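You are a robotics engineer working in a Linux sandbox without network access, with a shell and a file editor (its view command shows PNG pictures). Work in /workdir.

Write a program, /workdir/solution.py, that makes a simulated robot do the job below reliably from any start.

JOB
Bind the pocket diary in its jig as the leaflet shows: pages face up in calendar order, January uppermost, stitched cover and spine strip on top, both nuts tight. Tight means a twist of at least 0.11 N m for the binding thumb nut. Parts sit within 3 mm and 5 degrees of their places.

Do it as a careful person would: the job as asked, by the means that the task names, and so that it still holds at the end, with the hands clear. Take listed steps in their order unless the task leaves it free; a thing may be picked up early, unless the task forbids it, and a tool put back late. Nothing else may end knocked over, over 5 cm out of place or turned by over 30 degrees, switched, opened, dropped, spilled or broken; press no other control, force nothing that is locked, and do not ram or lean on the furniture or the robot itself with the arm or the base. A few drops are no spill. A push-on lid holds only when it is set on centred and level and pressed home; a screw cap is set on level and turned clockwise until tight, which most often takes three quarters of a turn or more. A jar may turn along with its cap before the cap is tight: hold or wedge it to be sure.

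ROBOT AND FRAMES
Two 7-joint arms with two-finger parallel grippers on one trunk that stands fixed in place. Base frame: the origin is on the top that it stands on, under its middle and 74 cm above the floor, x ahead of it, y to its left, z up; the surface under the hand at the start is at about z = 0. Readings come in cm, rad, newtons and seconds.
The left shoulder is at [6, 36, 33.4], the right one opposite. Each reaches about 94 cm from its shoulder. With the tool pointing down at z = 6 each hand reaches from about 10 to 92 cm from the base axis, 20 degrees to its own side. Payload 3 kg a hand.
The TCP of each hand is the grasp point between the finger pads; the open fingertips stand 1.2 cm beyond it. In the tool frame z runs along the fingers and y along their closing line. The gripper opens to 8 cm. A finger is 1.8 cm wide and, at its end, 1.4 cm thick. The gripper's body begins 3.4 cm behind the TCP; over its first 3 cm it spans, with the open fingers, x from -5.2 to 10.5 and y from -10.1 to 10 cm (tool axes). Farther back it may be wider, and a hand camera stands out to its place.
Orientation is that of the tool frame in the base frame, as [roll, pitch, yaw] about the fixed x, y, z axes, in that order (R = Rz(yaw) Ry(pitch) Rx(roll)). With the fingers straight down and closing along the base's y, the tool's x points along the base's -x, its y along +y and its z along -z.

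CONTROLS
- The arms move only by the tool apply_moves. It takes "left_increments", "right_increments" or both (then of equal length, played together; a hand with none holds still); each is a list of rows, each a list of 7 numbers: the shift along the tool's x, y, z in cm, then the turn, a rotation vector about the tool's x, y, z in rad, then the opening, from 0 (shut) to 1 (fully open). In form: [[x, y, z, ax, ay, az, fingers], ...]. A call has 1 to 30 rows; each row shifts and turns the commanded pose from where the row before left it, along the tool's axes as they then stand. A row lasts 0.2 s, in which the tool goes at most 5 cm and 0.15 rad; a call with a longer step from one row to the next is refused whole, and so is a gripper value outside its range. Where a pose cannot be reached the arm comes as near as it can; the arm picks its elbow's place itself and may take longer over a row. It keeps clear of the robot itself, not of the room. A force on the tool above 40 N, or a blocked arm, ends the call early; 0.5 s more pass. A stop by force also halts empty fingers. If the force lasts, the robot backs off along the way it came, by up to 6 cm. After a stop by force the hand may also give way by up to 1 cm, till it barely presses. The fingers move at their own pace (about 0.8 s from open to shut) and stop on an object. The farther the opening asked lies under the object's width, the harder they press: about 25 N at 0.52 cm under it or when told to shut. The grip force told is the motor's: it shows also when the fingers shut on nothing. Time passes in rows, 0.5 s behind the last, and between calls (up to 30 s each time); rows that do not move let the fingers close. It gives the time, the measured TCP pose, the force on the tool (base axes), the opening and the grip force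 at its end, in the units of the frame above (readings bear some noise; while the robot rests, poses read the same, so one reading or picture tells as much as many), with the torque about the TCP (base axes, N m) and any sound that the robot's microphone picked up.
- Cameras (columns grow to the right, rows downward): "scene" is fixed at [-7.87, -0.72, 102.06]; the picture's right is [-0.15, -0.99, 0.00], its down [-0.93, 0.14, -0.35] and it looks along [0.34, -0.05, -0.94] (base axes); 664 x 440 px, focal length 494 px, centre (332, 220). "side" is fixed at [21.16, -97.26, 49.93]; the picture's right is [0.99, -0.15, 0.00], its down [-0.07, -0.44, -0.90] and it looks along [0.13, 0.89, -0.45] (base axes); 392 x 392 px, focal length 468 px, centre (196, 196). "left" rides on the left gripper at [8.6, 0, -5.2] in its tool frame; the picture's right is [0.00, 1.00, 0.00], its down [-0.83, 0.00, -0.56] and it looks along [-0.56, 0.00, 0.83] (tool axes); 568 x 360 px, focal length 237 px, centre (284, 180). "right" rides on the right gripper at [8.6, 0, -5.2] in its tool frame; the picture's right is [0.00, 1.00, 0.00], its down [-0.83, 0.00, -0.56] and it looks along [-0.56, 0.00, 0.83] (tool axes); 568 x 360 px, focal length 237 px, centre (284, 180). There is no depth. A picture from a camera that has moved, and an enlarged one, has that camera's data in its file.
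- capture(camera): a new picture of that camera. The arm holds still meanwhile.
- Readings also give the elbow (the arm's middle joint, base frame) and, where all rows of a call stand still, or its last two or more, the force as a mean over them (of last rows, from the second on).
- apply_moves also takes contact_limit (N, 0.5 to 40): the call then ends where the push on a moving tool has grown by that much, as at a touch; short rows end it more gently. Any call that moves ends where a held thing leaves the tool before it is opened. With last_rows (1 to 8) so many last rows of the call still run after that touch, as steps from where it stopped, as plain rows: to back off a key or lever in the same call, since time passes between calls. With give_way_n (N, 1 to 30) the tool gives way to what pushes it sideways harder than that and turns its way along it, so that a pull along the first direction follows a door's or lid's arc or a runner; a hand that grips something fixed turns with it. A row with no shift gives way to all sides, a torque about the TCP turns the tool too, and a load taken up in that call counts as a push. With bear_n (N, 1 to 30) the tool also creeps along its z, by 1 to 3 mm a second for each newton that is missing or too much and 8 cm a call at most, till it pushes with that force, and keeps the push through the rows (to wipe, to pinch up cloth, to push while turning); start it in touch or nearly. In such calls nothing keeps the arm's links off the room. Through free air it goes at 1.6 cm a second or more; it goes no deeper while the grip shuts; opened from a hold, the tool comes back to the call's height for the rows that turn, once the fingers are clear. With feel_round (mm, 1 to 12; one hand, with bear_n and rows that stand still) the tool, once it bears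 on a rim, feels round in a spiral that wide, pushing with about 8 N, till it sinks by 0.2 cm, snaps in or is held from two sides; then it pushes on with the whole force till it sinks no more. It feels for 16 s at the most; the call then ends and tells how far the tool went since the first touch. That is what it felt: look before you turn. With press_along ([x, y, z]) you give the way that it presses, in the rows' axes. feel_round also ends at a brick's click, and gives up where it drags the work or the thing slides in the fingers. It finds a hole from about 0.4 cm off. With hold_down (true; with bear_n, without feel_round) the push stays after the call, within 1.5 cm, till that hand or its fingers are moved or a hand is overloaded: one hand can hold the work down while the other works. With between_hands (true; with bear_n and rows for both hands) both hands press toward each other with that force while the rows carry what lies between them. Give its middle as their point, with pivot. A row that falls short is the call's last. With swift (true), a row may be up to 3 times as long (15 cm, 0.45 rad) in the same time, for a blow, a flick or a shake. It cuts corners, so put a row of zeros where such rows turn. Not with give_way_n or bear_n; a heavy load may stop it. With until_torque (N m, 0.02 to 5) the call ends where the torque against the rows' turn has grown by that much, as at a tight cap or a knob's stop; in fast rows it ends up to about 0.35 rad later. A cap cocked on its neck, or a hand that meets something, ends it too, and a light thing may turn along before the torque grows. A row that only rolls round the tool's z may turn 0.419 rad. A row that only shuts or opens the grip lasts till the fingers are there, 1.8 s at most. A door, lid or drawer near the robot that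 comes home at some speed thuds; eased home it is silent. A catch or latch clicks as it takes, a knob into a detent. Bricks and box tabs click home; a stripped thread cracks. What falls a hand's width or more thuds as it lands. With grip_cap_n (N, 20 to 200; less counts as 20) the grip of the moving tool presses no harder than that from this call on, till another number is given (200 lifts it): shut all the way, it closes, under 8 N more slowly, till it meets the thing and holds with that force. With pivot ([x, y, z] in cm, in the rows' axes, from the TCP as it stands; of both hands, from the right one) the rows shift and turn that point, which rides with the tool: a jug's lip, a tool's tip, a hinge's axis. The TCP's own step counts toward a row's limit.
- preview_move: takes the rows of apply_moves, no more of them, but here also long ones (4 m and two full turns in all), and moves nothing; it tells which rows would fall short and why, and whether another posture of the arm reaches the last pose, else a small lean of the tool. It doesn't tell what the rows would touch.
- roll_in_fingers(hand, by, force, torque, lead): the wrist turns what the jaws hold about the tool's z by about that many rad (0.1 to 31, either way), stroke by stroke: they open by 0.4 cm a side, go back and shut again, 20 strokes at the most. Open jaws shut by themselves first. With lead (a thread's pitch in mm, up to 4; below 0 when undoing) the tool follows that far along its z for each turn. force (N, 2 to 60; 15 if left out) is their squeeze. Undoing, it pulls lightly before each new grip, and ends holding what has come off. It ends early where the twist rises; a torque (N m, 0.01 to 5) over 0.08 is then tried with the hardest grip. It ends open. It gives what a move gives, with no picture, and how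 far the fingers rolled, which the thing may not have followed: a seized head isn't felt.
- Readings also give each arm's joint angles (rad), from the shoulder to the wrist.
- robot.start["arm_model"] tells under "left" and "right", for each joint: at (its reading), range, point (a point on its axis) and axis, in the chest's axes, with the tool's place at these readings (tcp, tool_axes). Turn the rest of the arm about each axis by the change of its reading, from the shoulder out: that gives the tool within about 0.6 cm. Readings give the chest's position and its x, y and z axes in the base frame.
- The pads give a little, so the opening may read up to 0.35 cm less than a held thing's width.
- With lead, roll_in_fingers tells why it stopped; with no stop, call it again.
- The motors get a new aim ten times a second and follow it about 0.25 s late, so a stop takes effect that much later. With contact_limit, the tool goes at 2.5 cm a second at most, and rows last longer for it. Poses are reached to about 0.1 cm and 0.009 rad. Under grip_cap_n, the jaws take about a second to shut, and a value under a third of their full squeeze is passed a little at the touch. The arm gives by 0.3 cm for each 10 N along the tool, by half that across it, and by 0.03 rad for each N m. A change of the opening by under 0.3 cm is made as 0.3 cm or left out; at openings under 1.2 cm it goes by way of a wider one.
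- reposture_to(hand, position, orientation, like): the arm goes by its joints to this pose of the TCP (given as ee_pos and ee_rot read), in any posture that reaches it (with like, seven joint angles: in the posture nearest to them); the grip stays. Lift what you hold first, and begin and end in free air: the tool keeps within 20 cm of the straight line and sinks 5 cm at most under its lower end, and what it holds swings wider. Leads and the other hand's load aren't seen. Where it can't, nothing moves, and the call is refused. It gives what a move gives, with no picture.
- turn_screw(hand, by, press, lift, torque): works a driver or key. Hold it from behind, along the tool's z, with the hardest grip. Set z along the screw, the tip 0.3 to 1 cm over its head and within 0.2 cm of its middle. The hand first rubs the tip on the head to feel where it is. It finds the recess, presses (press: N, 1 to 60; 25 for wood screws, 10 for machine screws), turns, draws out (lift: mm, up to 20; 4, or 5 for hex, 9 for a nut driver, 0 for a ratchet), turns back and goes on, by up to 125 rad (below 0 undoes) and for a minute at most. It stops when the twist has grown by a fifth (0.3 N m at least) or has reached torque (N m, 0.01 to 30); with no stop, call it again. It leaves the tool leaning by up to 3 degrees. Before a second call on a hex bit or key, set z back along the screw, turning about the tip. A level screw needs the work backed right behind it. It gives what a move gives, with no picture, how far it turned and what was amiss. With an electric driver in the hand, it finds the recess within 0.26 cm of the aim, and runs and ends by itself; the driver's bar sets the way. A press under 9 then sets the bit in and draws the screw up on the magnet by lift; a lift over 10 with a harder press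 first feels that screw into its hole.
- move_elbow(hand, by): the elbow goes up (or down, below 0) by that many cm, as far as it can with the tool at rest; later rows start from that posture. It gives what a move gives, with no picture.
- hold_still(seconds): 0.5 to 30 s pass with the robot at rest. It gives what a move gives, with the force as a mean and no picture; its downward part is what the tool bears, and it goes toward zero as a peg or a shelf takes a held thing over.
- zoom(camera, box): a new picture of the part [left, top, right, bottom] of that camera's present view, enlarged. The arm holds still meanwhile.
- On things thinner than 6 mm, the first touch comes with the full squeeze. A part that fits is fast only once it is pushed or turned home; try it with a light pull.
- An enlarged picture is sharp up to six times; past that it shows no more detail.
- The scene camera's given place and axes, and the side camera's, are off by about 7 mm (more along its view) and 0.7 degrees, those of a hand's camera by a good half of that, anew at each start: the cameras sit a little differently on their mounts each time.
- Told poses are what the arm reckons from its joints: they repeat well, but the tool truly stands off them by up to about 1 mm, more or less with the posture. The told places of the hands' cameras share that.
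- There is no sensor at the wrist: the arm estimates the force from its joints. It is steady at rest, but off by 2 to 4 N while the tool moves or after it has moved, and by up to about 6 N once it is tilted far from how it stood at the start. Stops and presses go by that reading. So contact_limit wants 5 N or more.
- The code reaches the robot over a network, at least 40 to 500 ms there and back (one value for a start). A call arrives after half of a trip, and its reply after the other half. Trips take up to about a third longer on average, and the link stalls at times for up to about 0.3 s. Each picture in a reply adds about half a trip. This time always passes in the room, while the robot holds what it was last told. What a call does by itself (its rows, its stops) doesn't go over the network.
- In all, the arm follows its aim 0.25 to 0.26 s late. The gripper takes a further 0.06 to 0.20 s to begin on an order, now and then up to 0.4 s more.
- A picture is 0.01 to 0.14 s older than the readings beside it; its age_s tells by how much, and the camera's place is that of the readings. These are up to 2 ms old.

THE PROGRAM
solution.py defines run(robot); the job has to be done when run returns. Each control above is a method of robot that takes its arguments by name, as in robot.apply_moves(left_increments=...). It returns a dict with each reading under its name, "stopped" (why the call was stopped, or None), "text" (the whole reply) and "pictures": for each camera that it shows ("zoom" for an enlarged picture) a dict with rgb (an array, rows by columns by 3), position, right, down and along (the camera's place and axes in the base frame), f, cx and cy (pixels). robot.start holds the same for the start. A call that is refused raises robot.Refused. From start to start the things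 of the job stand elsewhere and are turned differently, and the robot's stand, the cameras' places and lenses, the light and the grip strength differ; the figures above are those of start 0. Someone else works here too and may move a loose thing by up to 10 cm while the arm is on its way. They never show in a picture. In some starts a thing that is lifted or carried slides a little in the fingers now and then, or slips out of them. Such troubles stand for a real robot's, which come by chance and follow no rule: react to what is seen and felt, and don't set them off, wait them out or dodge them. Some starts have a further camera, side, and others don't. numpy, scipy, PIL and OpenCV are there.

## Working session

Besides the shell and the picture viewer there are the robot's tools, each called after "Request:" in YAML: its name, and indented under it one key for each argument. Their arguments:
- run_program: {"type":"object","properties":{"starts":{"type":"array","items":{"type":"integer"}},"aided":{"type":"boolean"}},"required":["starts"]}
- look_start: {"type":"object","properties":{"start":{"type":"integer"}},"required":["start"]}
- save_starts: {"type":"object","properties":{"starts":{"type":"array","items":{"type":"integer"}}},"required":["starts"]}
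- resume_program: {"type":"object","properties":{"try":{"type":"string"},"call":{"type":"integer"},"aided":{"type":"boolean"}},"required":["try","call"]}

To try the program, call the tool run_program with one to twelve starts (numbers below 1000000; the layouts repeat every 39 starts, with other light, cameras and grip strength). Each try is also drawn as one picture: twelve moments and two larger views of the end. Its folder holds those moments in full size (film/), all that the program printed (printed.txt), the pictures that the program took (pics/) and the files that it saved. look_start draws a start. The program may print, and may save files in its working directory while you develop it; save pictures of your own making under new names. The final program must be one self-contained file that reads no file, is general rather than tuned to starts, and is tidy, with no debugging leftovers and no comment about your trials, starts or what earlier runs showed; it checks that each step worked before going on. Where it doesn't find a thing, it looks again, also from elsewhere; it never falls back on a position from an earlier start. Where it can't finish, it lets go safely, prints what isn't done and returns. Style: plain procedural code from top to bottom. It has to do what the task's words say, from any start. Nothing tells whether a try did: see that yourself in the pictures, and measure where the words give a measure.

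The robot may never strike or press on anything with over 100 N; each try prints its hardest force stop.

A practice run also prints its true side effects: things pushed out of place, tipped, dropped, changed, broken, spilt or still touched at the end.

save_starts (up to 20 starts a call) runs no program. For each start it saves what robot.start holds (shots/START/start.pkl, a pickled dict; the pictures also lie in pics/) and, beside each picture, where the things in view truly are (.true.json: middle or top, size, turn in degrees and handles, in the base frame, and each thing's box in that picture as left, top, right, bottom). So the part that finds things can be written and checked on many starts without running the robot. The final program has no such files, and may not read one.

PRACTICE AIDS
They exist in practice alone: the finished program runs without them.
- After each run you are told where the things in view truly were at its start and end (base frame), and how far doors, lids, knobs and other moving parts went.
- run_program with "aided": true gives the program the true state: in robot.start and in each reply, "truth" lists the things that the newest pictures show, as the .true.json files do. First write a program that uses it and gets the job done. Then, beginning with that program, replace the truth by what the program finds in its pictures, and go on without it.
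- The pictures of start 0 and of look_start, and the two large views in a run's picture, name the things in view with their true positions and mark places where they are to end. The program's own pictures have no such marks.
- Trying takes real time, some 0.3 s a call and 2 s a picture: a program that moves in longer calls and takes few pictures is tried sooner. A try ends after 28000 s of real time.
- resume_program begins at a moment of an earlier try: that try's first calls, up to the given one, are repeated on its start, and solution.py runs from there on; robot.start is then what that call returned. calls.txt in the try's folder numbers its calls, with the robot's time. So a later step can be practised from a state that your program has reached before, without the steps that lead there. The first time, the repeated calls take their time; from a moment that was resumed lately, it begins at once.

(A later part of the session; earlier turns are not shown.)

View /workdir/view/a.png

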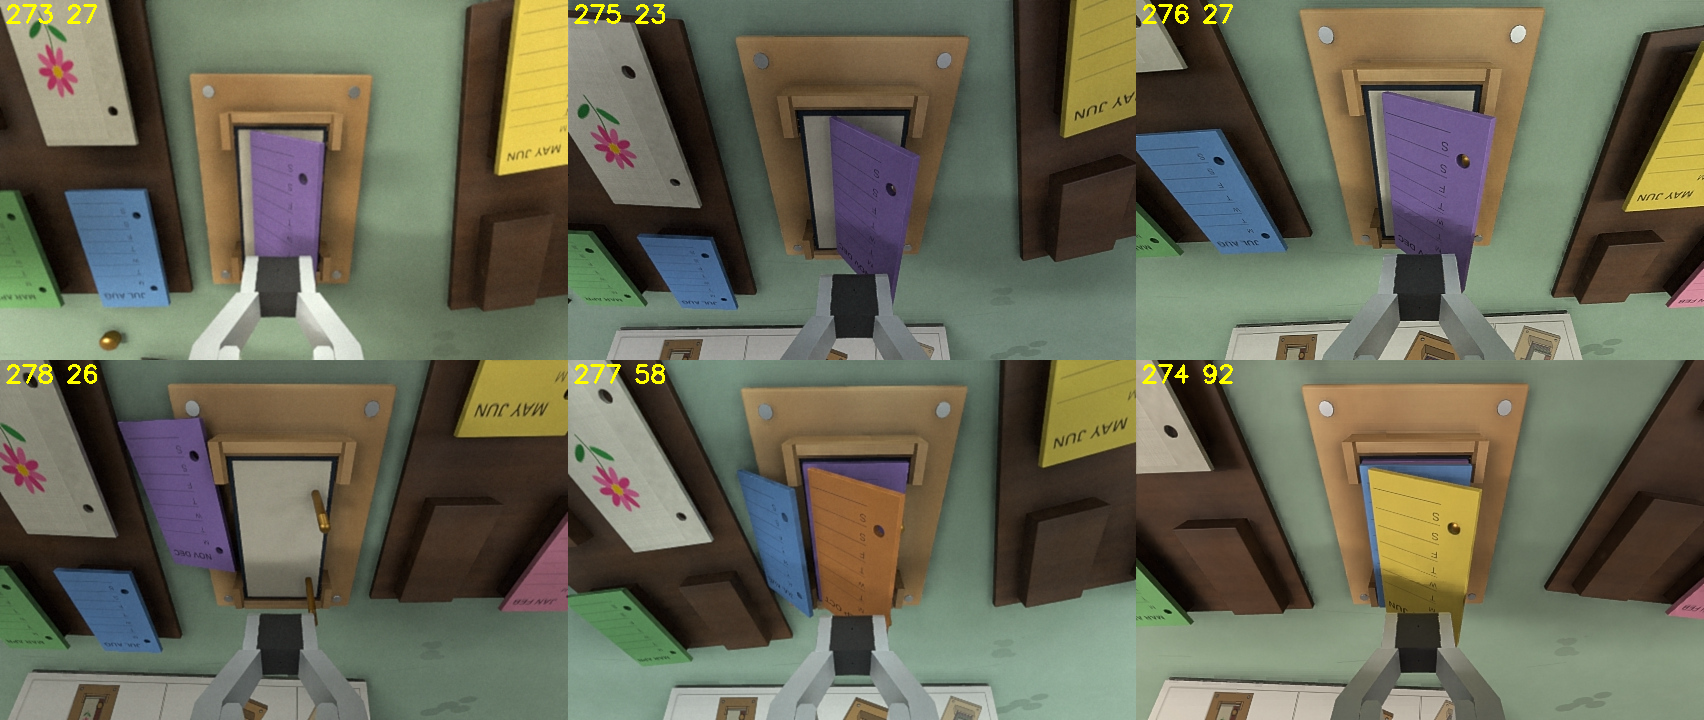

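```bash
cd /workdir && grep -n "^def " src/sol.py && grep -n "def is_seated" -A45 src/sol.py
```

```text
62:def frame(position, rotation):
68:def shift(x=0., y=0., z=0., rx=0., ry=0., rz=0.):
72:def carry(pose, points):
76:def heading(pose):
80:def lean(pose):
84:def level(pose, height):
88:def apart(one, other):
92:def block(length, width, high, low=0.):
96:def lathe(profile, x=0., y=0.):
101:def model_of(name):
122:def pixels(view, points):
127:def sample(image, at):
131:def chroma(rgb):
135:def likeness(view, rgb, colour):
140:def is_rosy(view, rgb):
145:def camera_of(view):
149:def colours_at(view, pose, points):
154:def shades(view, pose, points):
158:def hide(view, solid, pose):
164:def look(name=None, zoom_on=None, times=2):
195:def from_above(view, height):
201:def mat_colour(views):
211:def spot(view, name, height, near=(0, -5), within=77):
234:def outline(view, solid, to_camera):
248:def find_edges(view, solid, colour, to_camera, reach):
270:def fit(views, name, place, slack, reaches):
293:def refine(views, name, pose, slack, reaches=(20, 10, 5, 3)):
299:def locate(views, name, guess):
325:def call(control, **arguments):
330:def play(rows, **options):
334:def reading(name):
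338:def tool():
342:def width():
346:def rows_through(poses, step, turn):
357:def move(*poses, step=4., turn=.14, **options):
367:def raise_by(height, **options):
371:def fingers(opening):
376:def middle_yaw(hand, pose):
382:def stance(hand, pose):
389:def in_lane(x, y, z, yaw, roll=0., pitch=0.):
395:def route(hand, start, end):
401:def travel(pose):
405:def reachable(*poses):
415:def swing_to(pose, joints):
422:def ready_pose():
426:def park():
440:def use(hand):
450:def finger_points(opening):
455:def body_points():
467:def gap(points, boxes):
473:def diary_box(top):
477:def beneath(kind, points):
483:def clearance(pose, opening, top):
497:def strain(hand, pose, opening, top):
508:def survey():
517:def map_table(view):
526:def calibrate(hand):
546:def table_views():
562:def find_fixture(name, *area):
570:def set_up():
591:def open_width(name):
595:def is_astray(name, pose):
600:def grip_on(name, yaw, tilt, offset, shallow=False):
610:def grip_at(name, pose, choice):
614:def goal_of(name, jig):
620:def way_in(pose):
624:def grip_cost(name, pose, hand, yaw, tilt, offset, direct):
644:def grips(name):
657:def is_handy(name, pose, effort=1):
663:def choose_grip(name, pose, choices, failed):
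683:def holding(name):
688:def close_on(name, at):
698:def find_near(view, name, pose):
711:def is_wedged(name, pose, failed):
719:def pushes(name, pose):
727:def hindrance(name, pose, start, far):
742:def plan_push(name, pose):
760:def push_clear(name, pose, start, end):
777:def pick(name, pose, choices=None):
828:def hide_posts(view):
834:def resting_place(view, pose):
844:def search(view, name, *area):
856:def how_nut_rests(view, pose):
870:def fetch(name, choices=None):
881:def free_places():
897:def set_down():
913:def take(name):
935:def see_jig(view):
940:def see_held(view, name):
951:def line_up(name, rim, nudge):
966:def thread(name):
993:def is_seated(name):
1011:def find_standing_cover(view):
1022:def lay_cover_flat():
1042:def stack(name):
1057:def over_post(post, height, turn):
1062:def nuts_near(place, within):
1069:def move_nuts_clear():
1076:def sweep(nut):
1094:def sweep_nuts_clear():
1111:def is_upright(view, nut):
1121:def start_nut(post):
1152:def roll_to(turn):
1159:def around_nut(post):
1165:def screw_down(post):
1180:def nut_is_down(post):
1186:def fasten(index):
1199:def tighten(hand, post):
1219:def withdraw():
1230:def run(robot):
993:def is_seated(name):
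994-    """Look whether a part lies in its place, and if so note anew where the posts stand."""
995-    over = frame([*state['jig'][:2, 3], LANE_HEIGHT], tool()[:3, :3])
996-    if apart(over, tool()) > 4:
997-        travel(over)
998-    view = look()
999-    jig = see_jig(view)
1000-    goal = goal_of(name, jig)
1001-    pose, share = refine([view], name, goal, (.15, .15, .3, .03, .03, .02), (10, 5, 3))
1002-    if share < .5 or apart(pose, goal) > .3 or lean(pose) > .05:
1003-        return False
1004-    state['top'] = (goal - jig)[2, 3] + SIZES[name][2]
1005-    posts, share = refine([view], 'posts', jig @ state['seat'], (.05, .05, 0, 0, 0, .005), (5, 3))
1006-    if share > .4:
1007-        state['seat'] = inv(jig) @ posts
1008-    return True
1009-
1010-
1011-def find_standing_cover(view):
1012-    """If the back cover stands on its spine edge and shows its dark outside, the place on the mat under its top edge,
1013-    with y along its posts; else None."""
1014-    guess = spot(view, 'standing cover', 0, state['jig'][:2, 3], 22)
1015-    if guess is None:
1016-        return None
1017-    pose, share = refine([view], 'standing cover', guess, (1, 1, .2, .1, .02, .1), (30, 20, 10, 5, 3))
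1018-    away = carry(inv(pose), camera_of(view)[:3, 3])[1] > 0
1019-    return level(pose @ shift(z=5), 0) @ shift(rz=np.pi * away) if share > .45 else None
1020-
1021-
1022-def lay_cover_flat():
1023-    """If the back cover has fallen onto its edge, carry it to the bare mat and tip it onto its back with a finger."""
1024-    for _ in range(3):
1025-        travel(in_lane(*state['jig'][:2, 3], 26, heading(tool() @ DOWN)))
1026-        pose = find_standing_cover(look())
1027-        if pose is None:
1028-            return
1029-        state['opening'] = 4
1030-        for at in [pose @ shift(z=5, rz=yaw) @ DOWN for yaw in (0, np.pi)]:
1031-            if strain(state['hand'], at, 4, BED) < 3 and reachable(*way_in(at)):
1032-                if travel(way_in(at)[0]) and move(at, contact_limit=6):
1033-                    fingers(0)
1034-                    state.update(load='back cover', held=inv(tool()) @ pose @ shift(y=-2.9))
1035-                    raise_by(7.5)
1036-                    flat = set_down()
1037-                    move(*[flat @ shift(y=y) @ inv(state['held']) for y in (0, -9)], step=1, contact_limit=8)
1038-                    raise_by(7.5)
```

```bash
cd /workdir && cat src/debug.py && cat lg.sh && ls runs | tail -70 | head -80
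```

```text
# ================= debugging wrapper (development only)
import time as _time, pickle as _pickle, traceback as _tb, inspect as _inspect
from PIL import Image as _Image
np.set_printoptions(precision=2, suppress=True, linewidth=200)
_D = dict(n=0, truth=[], t0=_time.time(), depth=0)
_LOG = open('log.txt', 'w')
def _p(*a):
    print(f"{state['reading']['clock']:.0f}s c{_D.get('calls',0)}", ' ' * _D['depth'], *a, flush=True, file=_LOG)
def _s(v):
    if isinstance(v, np.ndarray) and v.shape == (4, 4):
        w = v @ DOWN if v[2, 2] < 0 else v
        return f"[{v[0,3]:.2f} {v[1,3]:.2f} {v[2,3]:.2f} y{np.degrees(heading(w)):.1f} l{np.degrees(lean(v)):.1f}]"
    if isinstance(v, dict): return f"v{v.get('n')}"
    if isinstance(v, (tuple, list)): return '(' + ','.join(_s(x) for x in v) + ')'
    if isinstance(v, (float, np.floating)): return f'{v:.2f}'
    return str(v)
def _truth(name, pose):
    key = {'held strip': 'spine strip', **dict.fromkeys(NUTS, 'thumb nut'), 'front cover': 'front cover'}.get(name, name)
    T = [t for t in _D['truth'] if key in t['name']]
    if not T or pose is None: return ''
    t = min(T, key=lambda t: norm(np.array(t['centre'][:2]) - pose[:2, 3]))
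    return f"T{t['centre'][:2]} z{t['foot_top_z'][0]} y{t['yaw']+90:.0f} l{t['tilt']}"
class _Robot:
    def __init__(self, r): self.r = r; self.start = r.start; self.Refused = r.Refused
    def __getattr__(self, k):
        def f(**a):
            _D['calls'] = _D.get('calls', 0) + 1
            t = _time.time()
            out = getattr(self.r, k)(**a)
            _D[k] = _D.get(k, 0) + 1; _D['t_'+k] = _D.get('t_'+k, 0.) + _time.time() - t
            if out.get('truth') is not None and k in ('capture', 'zoom'): _D['truth'] = out['truth']
            extra = [l for l in out['text'].split('\n') if l and not l.startswith(('stopped', 'left_', 'right_', 'chest', 'clock')) and 'head pan' not in l and 'joints allow' not in l and 'stops so far' not in l]
            if k in ('apply_moves', 'roll_in_fingers', 'reposture_to') and (out['stopped'] or extra):
                h = state['hand']; _p('   !', k, str(out['stopped'] or '').replace('the force on the tool changed by as much as was asked','touch')[:50], ' | '.join(extra)[:200], out[h + '_ee_pos'], 'F', out[h + '_force'], 'w', out[h + '_width'], 'q', out[h + '_joint angles'] if 'reach' in out['text'] or k != 'apply_moves' else '')
            if 'bear_n' in a: _p('   bear', round(POST_TIP - out[state['hand'] + '_ee_pos'][2] + state.get('held', DOWN)[2, 3], 2), out[state['hand'] + '_ee_pos'], out[state['hand'] + '_force'])
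            if k == 'preview_move' and 'every row is in reach' not in out['text'] and VERBOSE > 1: _p('   preview', out['text'][:200].replace('\n', ' '))
            return out
        return f
VERBOSE = 1
def _wrap(name, before=False):
    f = globals()[name]
    def g(*a, **k):
        if before: _p(name, *[_s(x) for x in a])
        _D['depth'] += before
        try: out = f(*a, **k)
        finally: _D['depth'] -= before
        tr = ''
        if name in ('refine', 'spot', 'locate'): tr = _truth(a[1], out[0] if name == 'refine' else out)
        if name == 'refine' and not np.any(a[3]): _p(' share', _s(out[1]))
        elif name == 'refine': _p(' refine', _s(a[0]), a[1][:6], _s(out), 'd', (inv(a[2]) @ out[0])[:3, 3], tr)
        elif name == 'spot': _p(' spot', _s(a[0]), a[1][:6], _s(out), tr)
        elif name == 'choose_grip': _p(' grip', *([out[0], np.degrees(out[1:3]), out[3:]] if out else ['None']), 'previews', _D.get('preview_move'))
        elif name == 'fingers': _p(' fingers', a[0], '->', width(), state['reading'][state['hand'] + '_gripper_force'], _s(tool()), 'q', np.array(state['reading'][state['hand'] + '_joint angles']))
        elif name == 'calibrate': _p(' mount', state['mount'][a[0]][:3, 3], np.degrees(Rotation.from_matrix(state['mount'][a[0]][:3, :3]).as_rotvec()), _s(state['jig']), state['mat'][a[0]])
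        elif name == 'fit':
            if len(a[3]) == 9: _p(' calib share', _s(out[1]), len(a[0]))
        else: _p('=', name, _s(out))
        return out
    globals()[name] = g
for _n in ('refine', 'spot', 'choose_grip', 'fingers', 'calibrate', 'fit', 'is_seated', 'close_on', 'nut_is_down', 'how_nut_rests', 'is_upright'):
    _wrap(_n)
for _n in ('stack', 'pick', 'thread', 'set_down', 'fasten', 'start_nut', 'screw_down', 'survey', 'fetch', 'tighten', 'move_nuts_clear', 'sweep', 'push_clear', 'plan_push'):
    _wrap(_n, True)
_look = look
def look(*a, **k):
    v = _look(*a, **k); _D['n'] += 1; v['n'] = _D['n']
    d = {k: (x.astype(np.uint8) if k in ('rgb', 'clear') else x) for k, x in v.items()}
    d['jpg'] = cv2.imencode('.jpg', d.pop('rgb'), [1, 97, cv2.IMWRITE_JPEG_SAMPLING_FACTOR, cv2.IMWRITE_JPEG_SAMPLING_FACTOR_444])[1]; d['clear'] = cv2.imencode('.png', d['clear'])[1]
    d['truth'] = _D['truth']; _D.setdefault('views', {})[v['n']] = d
    return v
_run = run
def run(robot):
    try:
        _run(_Robot(robot))
    except Exception:
        print(_tb.format_exc()[-(900 if "SystemError" not in _tb.format_exc() else 22):])
    _pickle.dump((_D.get('views'), {k: state.get(k) for k in ('mat', 'mount', 'jig', 'leaflet', 'seat', 'top')}), open('x_views.pkl', 'wb'))
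    _p('real', round(_time.time() - _D['t0']), {k: round(v) for k, v in _D.items() if isinstance(v, (int, float))}, 'cpu', round(_time.process_time()))
#!/bin/sh
# lg.sh RUN START FROM_REGEX N [GREP]
f=runs/$1_start$2/log.txt; [ -f $f ] || f=runs/$1_start$2/printed.txt
sed -n "/$3/,\$p" $f | grep -E "${5:-.}" | sed 's/ q \[.*//; s/apply_moves//; s/  */ /g; s/ l0\.0\]/]/g' | cut -c1-150 | head -$4
060_start234
060_start235
060_start236
060_start237
060_start238
060_start239
060_start240
060_start241
060_start242
060_start243
060_start244
061_start243
062_start243
063_start243
064_start243
065_start243
066_start233
067_start245
067_start246
067_start247
067_start248
067_start249
067_start250
067_start251
067_start252
067_start253
067_start254
067_start255
067_start256
068_start253
069_start1000
069_start1001
069_start1002
069_start1003
069_start1004
069_start1005
069_start1006
069_start1007
069_start1008
069_start1009
069_start1010
069_start1011
070_start1006
071_start257
071_start258
071_start259
071_start260
071_start261
071_start262
071_start263
071_start264
071_start265
071_start266
071_start267
071_start268
072_start268
073_start268
074_start246
075_start269
075_start270
075_start271
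075_start272
075_start273
075_start274
075_start275
075_start276
075_start277
075_start278
075_start279
075_start280
```

```bash
cd /workdir && for r in 071 067 060 075; do echo == $r; for d in runs/${r}_start*; do awk -v d=$d '/ refine /{p2=p1; p1=$0} /is_seated/{ l=($0 ~ /True/)? p2 : p1; print substr(d,15), $NF, l}' $d/log.txt | sed 's/  */ /g' | awk '{s=$0; match(s,/\],[0-9.]+\)/); sh=substr(s,RSTART+2,RLENGTH-3); match(s,/ l[0-9.]+\]/); le=substr(s,RSTART+2,RLENGTH-3); printf "%s%s:%s/%s/%s ", (NR==1?$1" ":""), substr($7,1,3), sh, le, substr($2,1,1)} END{print ""}'; done; done
```

```text
== 071
257 bac:0.90/0.5/T pur:0.95/0.0/T ora:0.95/0.1/T blu:0.93/0.7/T yel:0.98/0.8/T gre:0.92/0.3/T pin:0.91/0.7/T fro:0.97/0.3/T spi:0.93/0.2/T 
258 bac:0.90/0.3/T pur:0.95/0.2/T ora:0.86/0.5/T blu:0.83/0.1/T yel:0.94/0.1/T gre:0.92/0.1/T pin:0.92/0.2/T fro:0.99/0.2/T spi:0.90/0.2/T 
259 bac:0.90/0.3/T pur:0.94/0.6/T ora:0.92/0.6/T blu:0.93/0.7/T yel:0.98/0.4/T gre:0.89/0.3/T pin:0.96/0.4/T fro:0.98/0.3/T spi:0.95/0.4/T 
260 bac:0.90/0.4/T pur:0.93/0.4/T ora:0.91/0.2/T blu:0.98/0.8/T yel:0.95/0.4/T gre:0.96/0.2/T pin:0.98/0.8/T fro:0.97/0.3/T spi:0.94/0.3/T 
261 bac:0.90/0.4/T pur:0.00/0.0/F pur:0.93/0.3/T ora:0.95/0.3/T blu:0.95/0.7/T yel:0.98/0.4/T gre:0.95/0.2/T pin:0.97/0.6/T fro:0.12/0.7/F fro:0.95/0.2/T spi:0.95/0.3/T 
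262 bac:0.91/0.4/T pur:0.93/0.3/T ora:0.80/0.3/T blu:0.84/0.4/T yel:0.90/0.7/T gre:0.93/0.3/T pin:0.95/0.2/T fro:0.96/0.2/T spi:0.96/0.3/T 
263 bac:0.90/0.3/T pur:0.93/0.2/T ora:0.95/0.8/T blu:0.96/0.2/T yel:0.94/0.9/T gre:0.86/0.3/T pin:0.97/0.8/T fro:0.98/0.2/T spi:0.96/0.1/T 
264 bac:0.93/0.5/T pur:0.93/0.3/T ora:0.94/0.4/T blu:0.93/0.8/T yel:0.98/0.5/T gre:0.87/0.2/T pin:0.85/0.0/T fro:0.98/0.2/T spi:0.92/0.2/T 
265 bac:0.91/0.2/T pur:0.94/0.8/T ora:0.93/0.4/T blu:0.96/0.7/T yel:0.93/0.2/T gre:0.97/0.1/T pin:0.89/0.6/T fro:0.98/0.3/T spi:0.94/0.2/T 
266 bac:0.91/0.1/T pur:0.94/0.5/T ora:1.00/0.4/T blu:0.95/0.8/T yel:0.98/0.3/T gre:0.97/0.3/T pin:0.95/0.4/T fro:0.98/0.5/T spi:0.93/0.0/T 
267 bac:0.00/0.0/F bac:0.89/0.2/T pur:0.92/0.1/T ora:0.95/0.3/T blu:0.92/0.1/T yel:0.98/1.4/T gre:0.92/0.2/T pin:0.94/1.0/T fro:1.00/0.0/T spi:0.96/0.3/T 
268 bac:0.00/0.0/F 
== 067
245 bac:0.92/0.4/T pur:0.00/0.0/F pur:0.93/0.7/T ora:0.02/0.2/F ora:0.95/0.7/T blu:0.00/0.0/F blu:0.95/0.4/T yel:0.00/0.0/F yel:0.97/0.2/T gre:0.00/0.0/F gre:0.97/0.1/T pin:0.00/0.0/F pin:0.90/0.1/T fro:0.22/0.3/F fro:0.96/0.2/T spi:0.00/0.0/F spi:0.93/0.5/T 
246 bac:0.00/0.0/F 
247 bac:0.00/0.0/F 
248 bac:0.91/0.2/T pur:0.00/0.0/F pur:0.86/0.7/T ora:0.01/0.2/F ora:0.84/0.3/T blu:0.00/0.0/F blu:0.94/1.1/T yel:0.00/0.0/F yel:0.97/0.4/T gre:0.00/0.0/F gre:0.94/0.2/T pin:0.00/0.0/F pin:0.93/0.1/T fro:0.06/0.3/F fro:0.99/0.3/T spi:0.00/0.0/F spi:0.93/0.2/T 
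249 bac:0.90/0.5/T pur:0.00/0.0/F pur:0.94/0.7/T ora:0.00/0.0/F ora:0.90/1.0/T blu:0.21/0.5/F blu:0.95/0.8/T yel:0.01/0.1/F yel:0.98/0.6/T gre:0.00/0.0/F 
250 bac:0.00/0.0/F 
251 bac:0.91/0.5/T pur:0.00/0.0/F pur:0.96/0.1/T ora:0.01/0.4/F ora:0.92/0.5/T blu:0.00/0.0/F blu:0.96/0.4/T yel:0.01/0.1/F yel:0.98/0.3/T gre:0.00/0.0/F gre:0.97/0.1/T pin:0.00/0.0/F pin:0.92/0.1/T fro:0.26/2.1/F fro:0.88/0.5/T spi:0.00/0.0/F spi:0.95/0.2/T 
252 bac:0.91/0.2/T pur:0.00/0.0/F pur:0.88/0.2/T ora:0.00/0.0/F ora:0.94/1.2/T blu:0.00/0.0/F 
253 bac:0.00/0.0/F 
254 bac:0.00/0.0/F bac:0.92/0.3/T pur:0.00/0.0/F pur:0.94/0.3/T ora:0.00/0.0/F ora:0.94/0.5/T blu:0.00/0.0/F blu:0.97/0.9/T yel:0.00/0.0/F yel:0.00/0.0/F yel:0.97/0.5/T gre:0.00/0.0/F 
255 bac:0.89/0.3/T pur:0.00/0.0/F pur:0.81/0.1/T ora:0.03/0.1/F 
256 bac:0.00/0.0/F bac:0.89/0.2/T pur:0.00/0.0/F pur:0.93/0.2/T ora:0.00/0.0/F ora:0.01/0.1/F ora:0.93/0.9/T blu:0.00/0.0/F blu:0.94/1.0/T yel:0.00/0.0/F yel:0.99/0.7/T gre:0.00/0.0/F gre:0.94/0.3/T pin:0.00/0.0/F pin:0.95/0.6/T fro:0.11/0.8/F fro:0.97/0.3/T spi:0.00/0.0/F spi:0.92/0.1/T 
== 060
233 bac:0.00/0.0/F 
234 bac:0.92/0.2/T pur:0.00/0.0/F pur:0.92/0.3/T ora:0.00/0.0/F 
235 bac:0.00/0.0/F 
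236 bac:0.92/0.4/T pur:0.24/0.3/F pur:0.92/0.5/T ora:0.03/0.1/F 
237 bac:0.93/0.4/T pur:0.00/0.0/F 
238 bac:0.91/0.5/T pur:0.00/0.0/F pur:0.91/0.2/T ora:0.62/0.2/F ora:1.00/0.5/F ora:0.97/0.6/F ora:0.96/0.6/F ora:0.96/1.0/F 
239 bac:0.92/0.3/T pur:0.00/0.0/F 
240 bac:0.00/0.0/F 
241 bac:0.90/0.4/T pur:0.00/0.0/F 
242 bac:0.90/0.4/T pur:0.00/0.0/F 
243 bac:0.89/0.3/T pur:0.00/0.0/F 
244 bac:0.93/0.5/T pur:0.17/0.1/F pur:0.94/0.2/T ora:0.00/0.0/F ora:0.87/0.2/T blu:0.00/0.0/F blu:0.94/0.9/T yel:0.00/0.0/F 
== 075
269 bac:0.91/0.6/T pur:0.62/0.2/T ora:0.13/0.9/F ora:0.88/0.8/T blu:0.94/0.0/T yel:0.01/0.0/F 
270 bac:0.91/0.3/T pur:0.58/0.4/F pur:0.95/0.1/T ora:0.00/0.1/F 
271 bac:0.50/1.1/F bac:0.92/0.1/T pur:0.07/0.6/F pur:0.80/2.1/T ora:0.53/1.2/F ora:0.92/0.6/T 
272 bac:0.93/0.4/T pur:0.02/0.1/F pur:0.95/0.3/T ora:0.64/0.1/F ora:0.92/0.2/T blu:0.00/0.0/F blu:0.95/0.7/T yel:0.71/0.1/T gre:0.00/0.0/F 
273 bac:0.92/0.3/T pur:0.39/0.0/F 
274 bac:0.82/1.6/F bac:0.88/0.3/T pur:0.25/0.2/F pur:0.93/0.6/T ora:0.01/0.0/F ora:0.90/0.8/T blu:0.00/0.0/F blu:0.95/0.9/T yel:0.74/0.2/F 
275 bac:0.88/0.4/T pur:0.04/0.4/F 
276 bac:0.90/0.5/T pur:0.03/0.1/F 
277 bac:0.00/0.0/F bac:0.89/0.4/T pur:0.25/0.8/F pur:0.88/0.7/T ora:0.51/0.1/T blu:0.00/0.0/F blu:0.32/0.4/F 
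278 bac:0.92/0.2/T pur:0.00/0.0/F pur:0.43/0.3/F 
279 bac:0.92/0.3/T pur:0.00/0.0/F pur:0.89/0.6/T ora:0.00/0.0/F ora:0.95/0.2/T blu:0.19/0.4/F blu:0.96/0.6/T yel:0.00/0.0/F yel:0.90/0.0/T 
280 bac:0.92/0.3/T pur:0.14/0.8/F pur:0.90/0.1/T ora:0.00/0.0/F ora:0.87/0.4/T blu:0.00/0.0/F blu:0.95/0.7/T yel:0.00/0.0/F 
```

```bash
cd /workdir && sed -n 1,322p src/sol.py
```

```text
"""Bind the pocket diary: stack covers, page blocks and spine strip on the posts in the jig, then tighten both nuts.

Lengths are in cm, angles in rad, poses are 4 x 4 matrices. A thing's own frame has its origin under its middle,
x along its length and the holes or posts toward +y.
"""
from itertools import product

import cv2
import numpy as np
from numpy.linalg import inv, norm
from scipy.ndimage import uniform_filter1d
from scipy.spatial.transform import Rotation

ORDER = ['back cover', 'purple page block', 'orange page block', 'blue page block', 'yellow page block',
         'green page block', 'pink page block', 'front cover', 'spine strip']
NUTS = ['nut', 'propped nut', 'lying nut', 'upturned nut']
SIZES = {**dict.fromkeys(ORDER, (10.36, 5.47, .4)), 'back cover': (10.8, 5.8, .3), 'front cover': (10.76, 5.77, .3),
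         **dict.fromkeys(['spine strip', 'held strip'], (9.95, 1.48, .4)), **dict.fromkeys(NUTS, (1.74, 1.74, 1.25)),
         'standing cover': (10.8, 3, 5.8), 'jig': (16.94, 11.94, .88), 'leaflet': (4, 42, 0)}
LIES_AT = {**dict.fromkeys(ORDER, 2), 'spine strip': 1.6, **dict.fromkeys(NUTS, 0)}
# Colours relative to the table mat, as log(RB/GG), log(R/B) and log brightness, then their tolerances.
COLOURS = {
    'mat': (0, 0, -.2, .16, .16, 1.2),
    'jig': (.12, .68, -.1, .18, .22, .8),
    'screw': (.24, .02, .1, .2, .23, 1.2),
    'board': (.32, .48, -.7, .15, .3, 1),
    'leaflet': (.24, .08, .2, .12, .13, .7),
    'back cover': (.21, .17, .2, .15, .16, .7),
    'standing cover': (.19, -.41, -1.65, .3, .28, .8),
    'purple page block': (.94, -.22, -.15, .3, .25, 1),
    'orange page block': (.16, 1.08, -.15, .2, .28, 1),
    'blue page block': (.25, -.65, -.1, .24, .28, 1),
    'yellow page block': (-.46, .98, -.05, .26, .29, 1),
    'green page block': (-.52, .06, -.1, .23, .22, 1),
    'pink page block': (.91, .27, 0, .25, .22, 1),
    'front cover': (.21, .15, .2, .15, .16, .7),
    'spine strip': (.55, .66, -.65, .14, .38, 1),
    'held strip': (.47, .68, -.8, .22, .38, 1),
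    **dict.fromkeys(NUTS, (-.28, 1.12, -.4, .42, .55, 1.4))}
POSTS = np.array([[3.3, 1.9, 0], [-3.3, 1.9, 0]])
BED, WALL_TOP, POST_TIP, STACK_TOP = 2.6, 3.5, 6.8, 6.0
LANE_HEIGHT, OVER_LEAFLET = 10.5, 34
STROKE, TIGHT = 4.4, .125
TILTS = [0, 15, 28, 40, 48, 54, 58, -12, -20, -28]
SIDE = {'left': 1, 'right': -1}
BASES = {'left': np.array([6, 36]), 'right': np.array([6, -36])}
READY_JOINTS = [0, -.45, 0, 2.7, 0, .9, 0]
PARKED_JOINTS = [.9, .15, -2.5, 2.15, .1, 1.1, 0]
DOWN = np.diag([-1., 1, -1, 1])
CELL = .25
GRID = np.stack(np.meshgrid(np.arange(-8, 72, CELL), np.arange(-80, 64, CELL), indexing='ij'), -1)

state = {}


class Trouble(Exception):
    """A step cannot be finished."""


# ---------------------------------------------------------------- geometry

def frame(position, rotation):
    pose = np.eye(4)
    pose[:3, :3], pose[:3, 3] = rotation, position
    return pose


def shift(x=0., y=0., z=0., rx=0., ry=0., rz=0.):
    return frame([x, y, z], Rotation.from_rotvec([rx, ry, rz]).as_matrix())


def carry(pose, points):
    return np.asarray(points) @ pose[:3, :3].T + pose[:3, 3]


def heading(pose):
    return np.arctan2(pose[1, 0] - pose[0, 1], pose[0, 0] + pose[1, 1])


def lean(pose):
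    return np.arccos(min(abs(pose[2, 2]), 1))


def level(pose, height):
    return shift(*pose[:2, 3], height, rz=heading(pose))


def apart(one, other):
    return norm(one[:3, 3] - other[:3, 3])


def block(length, width, high, low=0.):
    return np.array([[x * length / 2, y * width / 2, z] for x in (-1, 1) for y in (-1, 1) for z in (low, high)])


def lathe(profile, x=0., y=0.):
    turn = np.linspace(0, 2 * np.pi, 32, endpoint=False)
    return np.vstack([np.c_[x + r * np.cos(turn), y + r * np.sin(turn), np.full(32, z)] for r, z in profile])


def model_of(name):
    """The convex solids, each with its colour, whose outlines show a thing in a picture."""
    if name == 'jig':
        screws = [(lathe([(.35, 1), (.35, 1.1)], x, y), 'screw') for x in (-7.4, 7.4) for y in (-4.8, 4.8)]
        return [(block(*SIZES[name]), name)] + screws
    if name in NUTS:
        rests = {'lying nut': shift(.6, 0, .87, ry=-np.pi / 2), 'upturned nut': shift(z=1.25, rx=np.pi)}
        profile = [(.74, 0), (.87, .14), (.87, .92), (.8, 1), (.6, 1.14), (.3, 1.23), (.01, 1.25)]
        return [(carry(rests.get(name, np.eye(4)), lathe(profile)), name)]
    if name in ('post', 'posts'):
        profile = [(.25, state['top']), (.25, POST_TIP - .25), (.18, POST_TIP - .07), (.01, POST_TIP)]
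        return [(lathe(profile, x, y), 'nut') for x, y, _ in (POSTS if name == 'posts' else [(0, 0, 0)])]
    if name == 'back cover':
        return [(block(10.3, 5.3, .3, .3), name)]
    if name == 'standing cover':
        return [(block(10.8, .3, 5.8), name)]
    return [(block(*SIZES[name]), name)]


# ---------------------------------------------------------------- pictures

def pixels(view, points):
    """Array indices (column, row) of points given in the camera's frame."""
    return points[..., :2] / np.maximum(points[..., 2:], .5) * view['f'] + view['centre']


def sample(image, at):
    return cv2.remap(image, at[..., 0].astype(np.float32), at[..., 1].astype(np.float32), cv2.INTER_LINEAR)


def chroma(rgb):
    return np.log(rgb + 4) @ np.float32([[1, 1, 1 / 3], [-2, 0, 1 / 3], [1, -1, 1 / 3]])


def likeness(view, rgb, colour):
    tone = np.array(COLOURS[colour])
    return 1 / (1 + (((chroma(rgb) - state['mat'][view['name']] - tone[:3]) / tone[3:]) ** 2).sum(-1) ** 2)


def is_rosy(view, rgb):
    """Which colours are as pink as the flower that tells the front cover from the back cover."""
    return chroma(rgb)[..., 0] - state['mat'][view['name']][0] > .7


def camera_of(view):
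    return view['told'] @ state['mount'][view['name']]


def colours_at(view, pose, points):
    """What a picture shows at rows of points that are given in a thing's frame."""
    return sample(view['rgb'], pixels(view, carry(inv(camera_of(view)) @ pose, points)))


def shades(view, pose, points):
    return colours_at(view, pose, points).mean(2)


def hide(view, solid, pose):
    """Leave the part of a picture that a solid covers out of all later searches."""
    corners = pixels(view, carry(inv(camera_of(view)) @ pose, solid))
    cv2.fillConvexPoly(view['clear'], cv2.convexHull(corners.astype(np.int32)), 0)


def look(name=None, zoom_on=None, times=2):
    """Take a picture, by default with the working hand, and if asked enlarged around a point."""
    name = name or state['hand']
    if zoom_on is None:
        picture = state['robot'].capture(camera=name)['pictures'][name]
    else:
        wide = state['wide'][name]
        size = 2 * wide['centre'] + 1
        half = size / 2 / times
        moved = wide['tool'] @ inv(tool()) if name in SIDE else np.eye(4)
        middle = pixels(wide, carry(inv(camera_of(wide)) @ moved, zoom_on)).clip(half, size - half)
        box = np.r_[middle - half, middle + half].astype(int).tolist()
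        picture = state['robot'].zoom(camera=name, box=box)['pictures']['zoom']
    axes = Rotation.from_matrix(np.transpose([picture['right'], picture['down'], picture['along']]))
    view = {'name': name, 'rgb': picture['rgb'].astype(np.float32),
            'f': picture['f'], 'centre': np.array([picture['cx'], picture['cy']]) - .5,
            'told': frame(picture['position'], axes.as_matrix()),
            'clear': np.zeros(picture['rgb'].shape[:2], np.float32)}
    view['clear'][3:-3, 3:-3] = 1
    if name in SIDE:
        view['tool'] = tool()
        pad = block(2, 1.6, 1.25, -1) + [0, .8, 0]
        shank = np.array([[x, y, z] for x in (-1.1, 1.1) for y, z in [(.7, -.8), (1.7, 1), (3.5, -3.4), (2, -3.4)]])
        for solid in (pad, shank):
            for side in (-1, 1):
                hide(view, (solid + [0, width() / 2 - .15, 0]) * [1, side, 1], view['tool'])
    if zoom_on is None:
        state['wide'][name] = view
    return view


def from_above(view, height):
    """A picture laid onto the grid at this height, and where on the grid it shows anything."""
    at = pixels(view, carry(inv(camera_of(view)), np.dstack([GRID, np.full(GRID.shape[:2], height)])))
    return sample(view['rgb'], at), sample(view['clear'], at)


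def mat_colour(views):
    """The commonest colour that a camera's pictures show on the table between the robot and the leaflet."""
    work = np.all(abs(GRID - [30, 0]) < [20, 45], 2)
    laid = [from_above(view, 0) for view in views]
    tones = np.vstack([chroma(cv2.blur(rgb, (3, 3)))[work & (seen > .99)] for rgb, seen in laid])
    counts, a, b = np.histogram2d(tones[:, 0], tones[:, 1], 200, [[-1.3, .7], [-1, 1]])
    i, j = np.unravel_index(cv2.GaussianBlur(counts, (0, 0), 2).argmax(), counts.shape)
    return np.median(tones[np.hypot(tones[:, 0] - a[i], tones[:, 1] - b[j]) < .07], 0)


def spot(view, name, height, near=(0, -5), within=77):
    """The pose at which a thing's colour and size match a picture best, or None if they match nowhere."""
    rgb, seen = from_above(view, height + SIZES[name][2] / 2)
    match = likeness(view, rgb, name) * seen
    if name == 'back cover':
        match -= 20 * is_rosy(view, rgb) * seen
    half = np.array(SIZES[name][:2]) / 2
    reach = int(norm(half + 1) / CELL)
    offsets = np.dstack(np.mgrid[-reach:reach + 1, -reach:reach + 1]) * CELL
    allowed = norm(GRID - near, axis=2) < within
    best, pose = .25, None
    for yaw in np.radians([0] if name in NUTS else range(-30, 31, 2) if name == 'leaflet' else range(-90, 90, 6)):
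        turned = offsets @ shift(rz=yaw)[:2, :2]
        outside = norm(offsets, axis=2) - half[0] if name in NUTS else (abs(turned) - half).max(2)
        inner = outside < -.1
        ring = (outside > .4) & (outside < 1) & (name != 'leaflet' or turned[..., 0] < 0)
        scores = cv2.filter2D(match, -1, inner / inner.sum()) - 2 * cv2.filter2D(match.clip(0), -1, ring / ring.sum())
        cell = np.unravel_index((scores * allowed).argmax(), scores.shape)
        if scores[cell] * allowed[cell] > best:
            best, pose = scores[cell], shift(*GRID[cell], height, rz=yaw)
    return pose


def outline(view, solid, to_camera):
    """Points along the silhouette of a convex solid, with their pixels and outward normals."""
    corners = pixels(view, carry(to_camera, solid))
    hull = cv2.convexHull(corners.astype(np.float32), returnPoints=False)[:, 0]
    hull = np.r_[hull, hull[0]]
    sides = np.diff(corners[hull], axis=0)
    lengths = norm(sides, axis=1) + 1e-9
    along = np.r_[0, np.cumsum(lengths)]
    steps = np.linspace(0, along[-1], int(np.clip(along[-1] / 5, 12, 200)), endpoint=False)
    points = np.stack([np.interp(steps, along, c) for c in solid[hull].T], 1)
    normals = (sides[:, ::-1] * [1, -1] / lengths[:, None])[np.searchsorted(along, steps, 'right') - 1]
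    return points, pixels(view, carry(to_camera, points)), normals


def find_edges(view, solid, colour, to_camera, reach):
    """Search across a solid's expected outline for the step from its colour to another."""
    points, at, normals = outline(view, solid, to_camera)
    clear = sample(view['clear'], at[None])[0] > .99
    points, at, normals = points[clear], at[clear], normals[clear]
    if not clear.any():
        return points, at, normals, np.zeros(0)
    steps = np.arange(-reach - 5, reach + 5.1, .5)
    line = at[:, None] + steps[:, None] * normals[:, None]
    rgb = np.mean([sample(view['rgb'], line + k * normals[:, None, ::-1] * [1, -1]) for k in (-2, -1, 0, 1, 2)], 0)
    slope = norm(np.gradient(uniform_filter1d(rgb, 3, axis=1), axis=1), axis=2)
    inside = likeness(view, uniform_filter1d(rgb, 4, axis=1), colour)
    drop = np.clip(np.roll(inside, 6, 1) - np.roll(inside, -6, 1), 0, 1)
    peak = (slope >= np.roll(slope, 1, 1)) & (slope >= np.roll(slope, -1, 1)) & (abs(steps) <= reach)
    score = drop * np.sqrt(slope) * peak * (sample(view['clear'], line) > .99)
    row, best = np.arange(len(at)), score.argmax(1)
    before, top, after = (slope[row, np.clip(best + k, 0, len(steps) - 1)] for k in (-1, 0, 1))
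    offset = steps[best] + .25 * np.clip((after - before) / (2 * top - before - after + 1e-6), -1, 1)
    weight = (score[row, best] > 0) * np.clip(drop[row, best] / .4, 0, 1) ** 2
    return points, at + offset[:, None] * normals, normals, weight


def fit(views, name, place, slack, reaches):
    """Find the numbers x, each about as large as its slack, with which place(x, view) lays a thing's
    outlines on the pictures. Also gives the share of those outlines that the pictures confirm."""
    slack = np.maximum(slack, 1e-6)
    x = np.zeros(len(slack))
    for reach in reaches:
        found = [[find_edges(v, *solid, place(x, v), reach) for solid in model_of(name)] for v in views]
        edges = [[np.concatenate(column) for column in zip(*solids)] for solids in found]
        weight = np.concatenate([e[3] for e in edges])

        def misfit(x):
            return np.concatenate([((pixels(v, carry(place(x, v), points)) - at) * normals).sum(1)
                                   for v, (points, at, normals, _) in zip(views, edges)])

        for scale in (1, .5, .3, .2, .2):
            miss = misfit(x)
            slopes = np.stack([misfit(x + d) - miss for d in np.diag(slack) * 1e-3], 1) * 1e3
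            trust = weight / (1 + (miss / (scale * reach)) ** 2) ** 2 / (.2 * reach + .9) ** 2
            curvature = slopes.T * trust @ slopes + np.eye(len(x))
            x = x - slack * np.linalg.solve(curvature, slopes.T @ (trust * miss) + x / slack)
    return x, np.sum(weight * (abs(misfit(x)) < 1.5)) / max(len(weight), 12)


def refine(views, name, pose, slack, reaches=(20, 10, 5, 3)):
    """A thing's pose fitted to pictures, with slack along and about its own axes, and the share confirmed."""
    x, share = fit(views, name, lambda x, view: inv(camera_of(view)) @ pose @ shift(*x), slack, reaches)
    return pose @ shift(*x), share


def locate(views, name, guess):
    """The pose of a thing that lies about at the guess, or None."""
    tilt, leeway = 0 if name in NUTS else .1, .2 if name in ORDER[:-1] else .3
    pose, share = refine(views, name, guess, (1, 1, 1 if len(views) > 1 or tilt else 0, tilt, tilt, .1))
    if share < .75 and name in ORDER[:-1]:
        ray = camera_of(views[0])[:3, 3] - guess[:3, 3]
        others = [shift(*ray * nearer) @ guess @ shift(rx=roll) for nearer in (0, .12) for roll in (-.6, 0, .6)]
        fits = [refine(views, name, other, (1, 1, 1, .2, .2, .1), (40, 20, 10, 5, 3)) for other in others]
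        pose, _ = max([(pose, share + .1), *fits], key=lambda fitted: fitted[1])
    for height in (LIES_AT[name], 0):
        if abs(pose[2, 3] - height) < leeway and lean(pose) < (.25 if name == 'spine strip' else .06):
            pose, _ = refine(views, name, level(pose, height), (.3, .3, 0, 0, 0, .03), (5, 3))
    if pose[2, 3] < -.7 or refine(views[-1:], name, pose, np.zeros(6), (3,))[1] < .35:
        return None
    middle = np.dstack(np.meshgrid(np.linspace(-3, 3, 30), np.linspace(-1.5, 1.5, 15), .3))
    if name == 'back cover' and is_rosy(views[0], colours_at(views[0], pose, middle)).mean() > .04:
        return None
    if name in ORDER[:-1]:
        holes = lathe([(.08, SIZES[name][2]), (.2, SIZES[name][2])])[None] + POSTS[:, None]
        if shades(views[0], pose, holes * [1, -1, 1]).mean() < .85 * shades(views[0], pose, holes).mean():
            pose = pose @ shift(rz=np.pi)
    return pose
```

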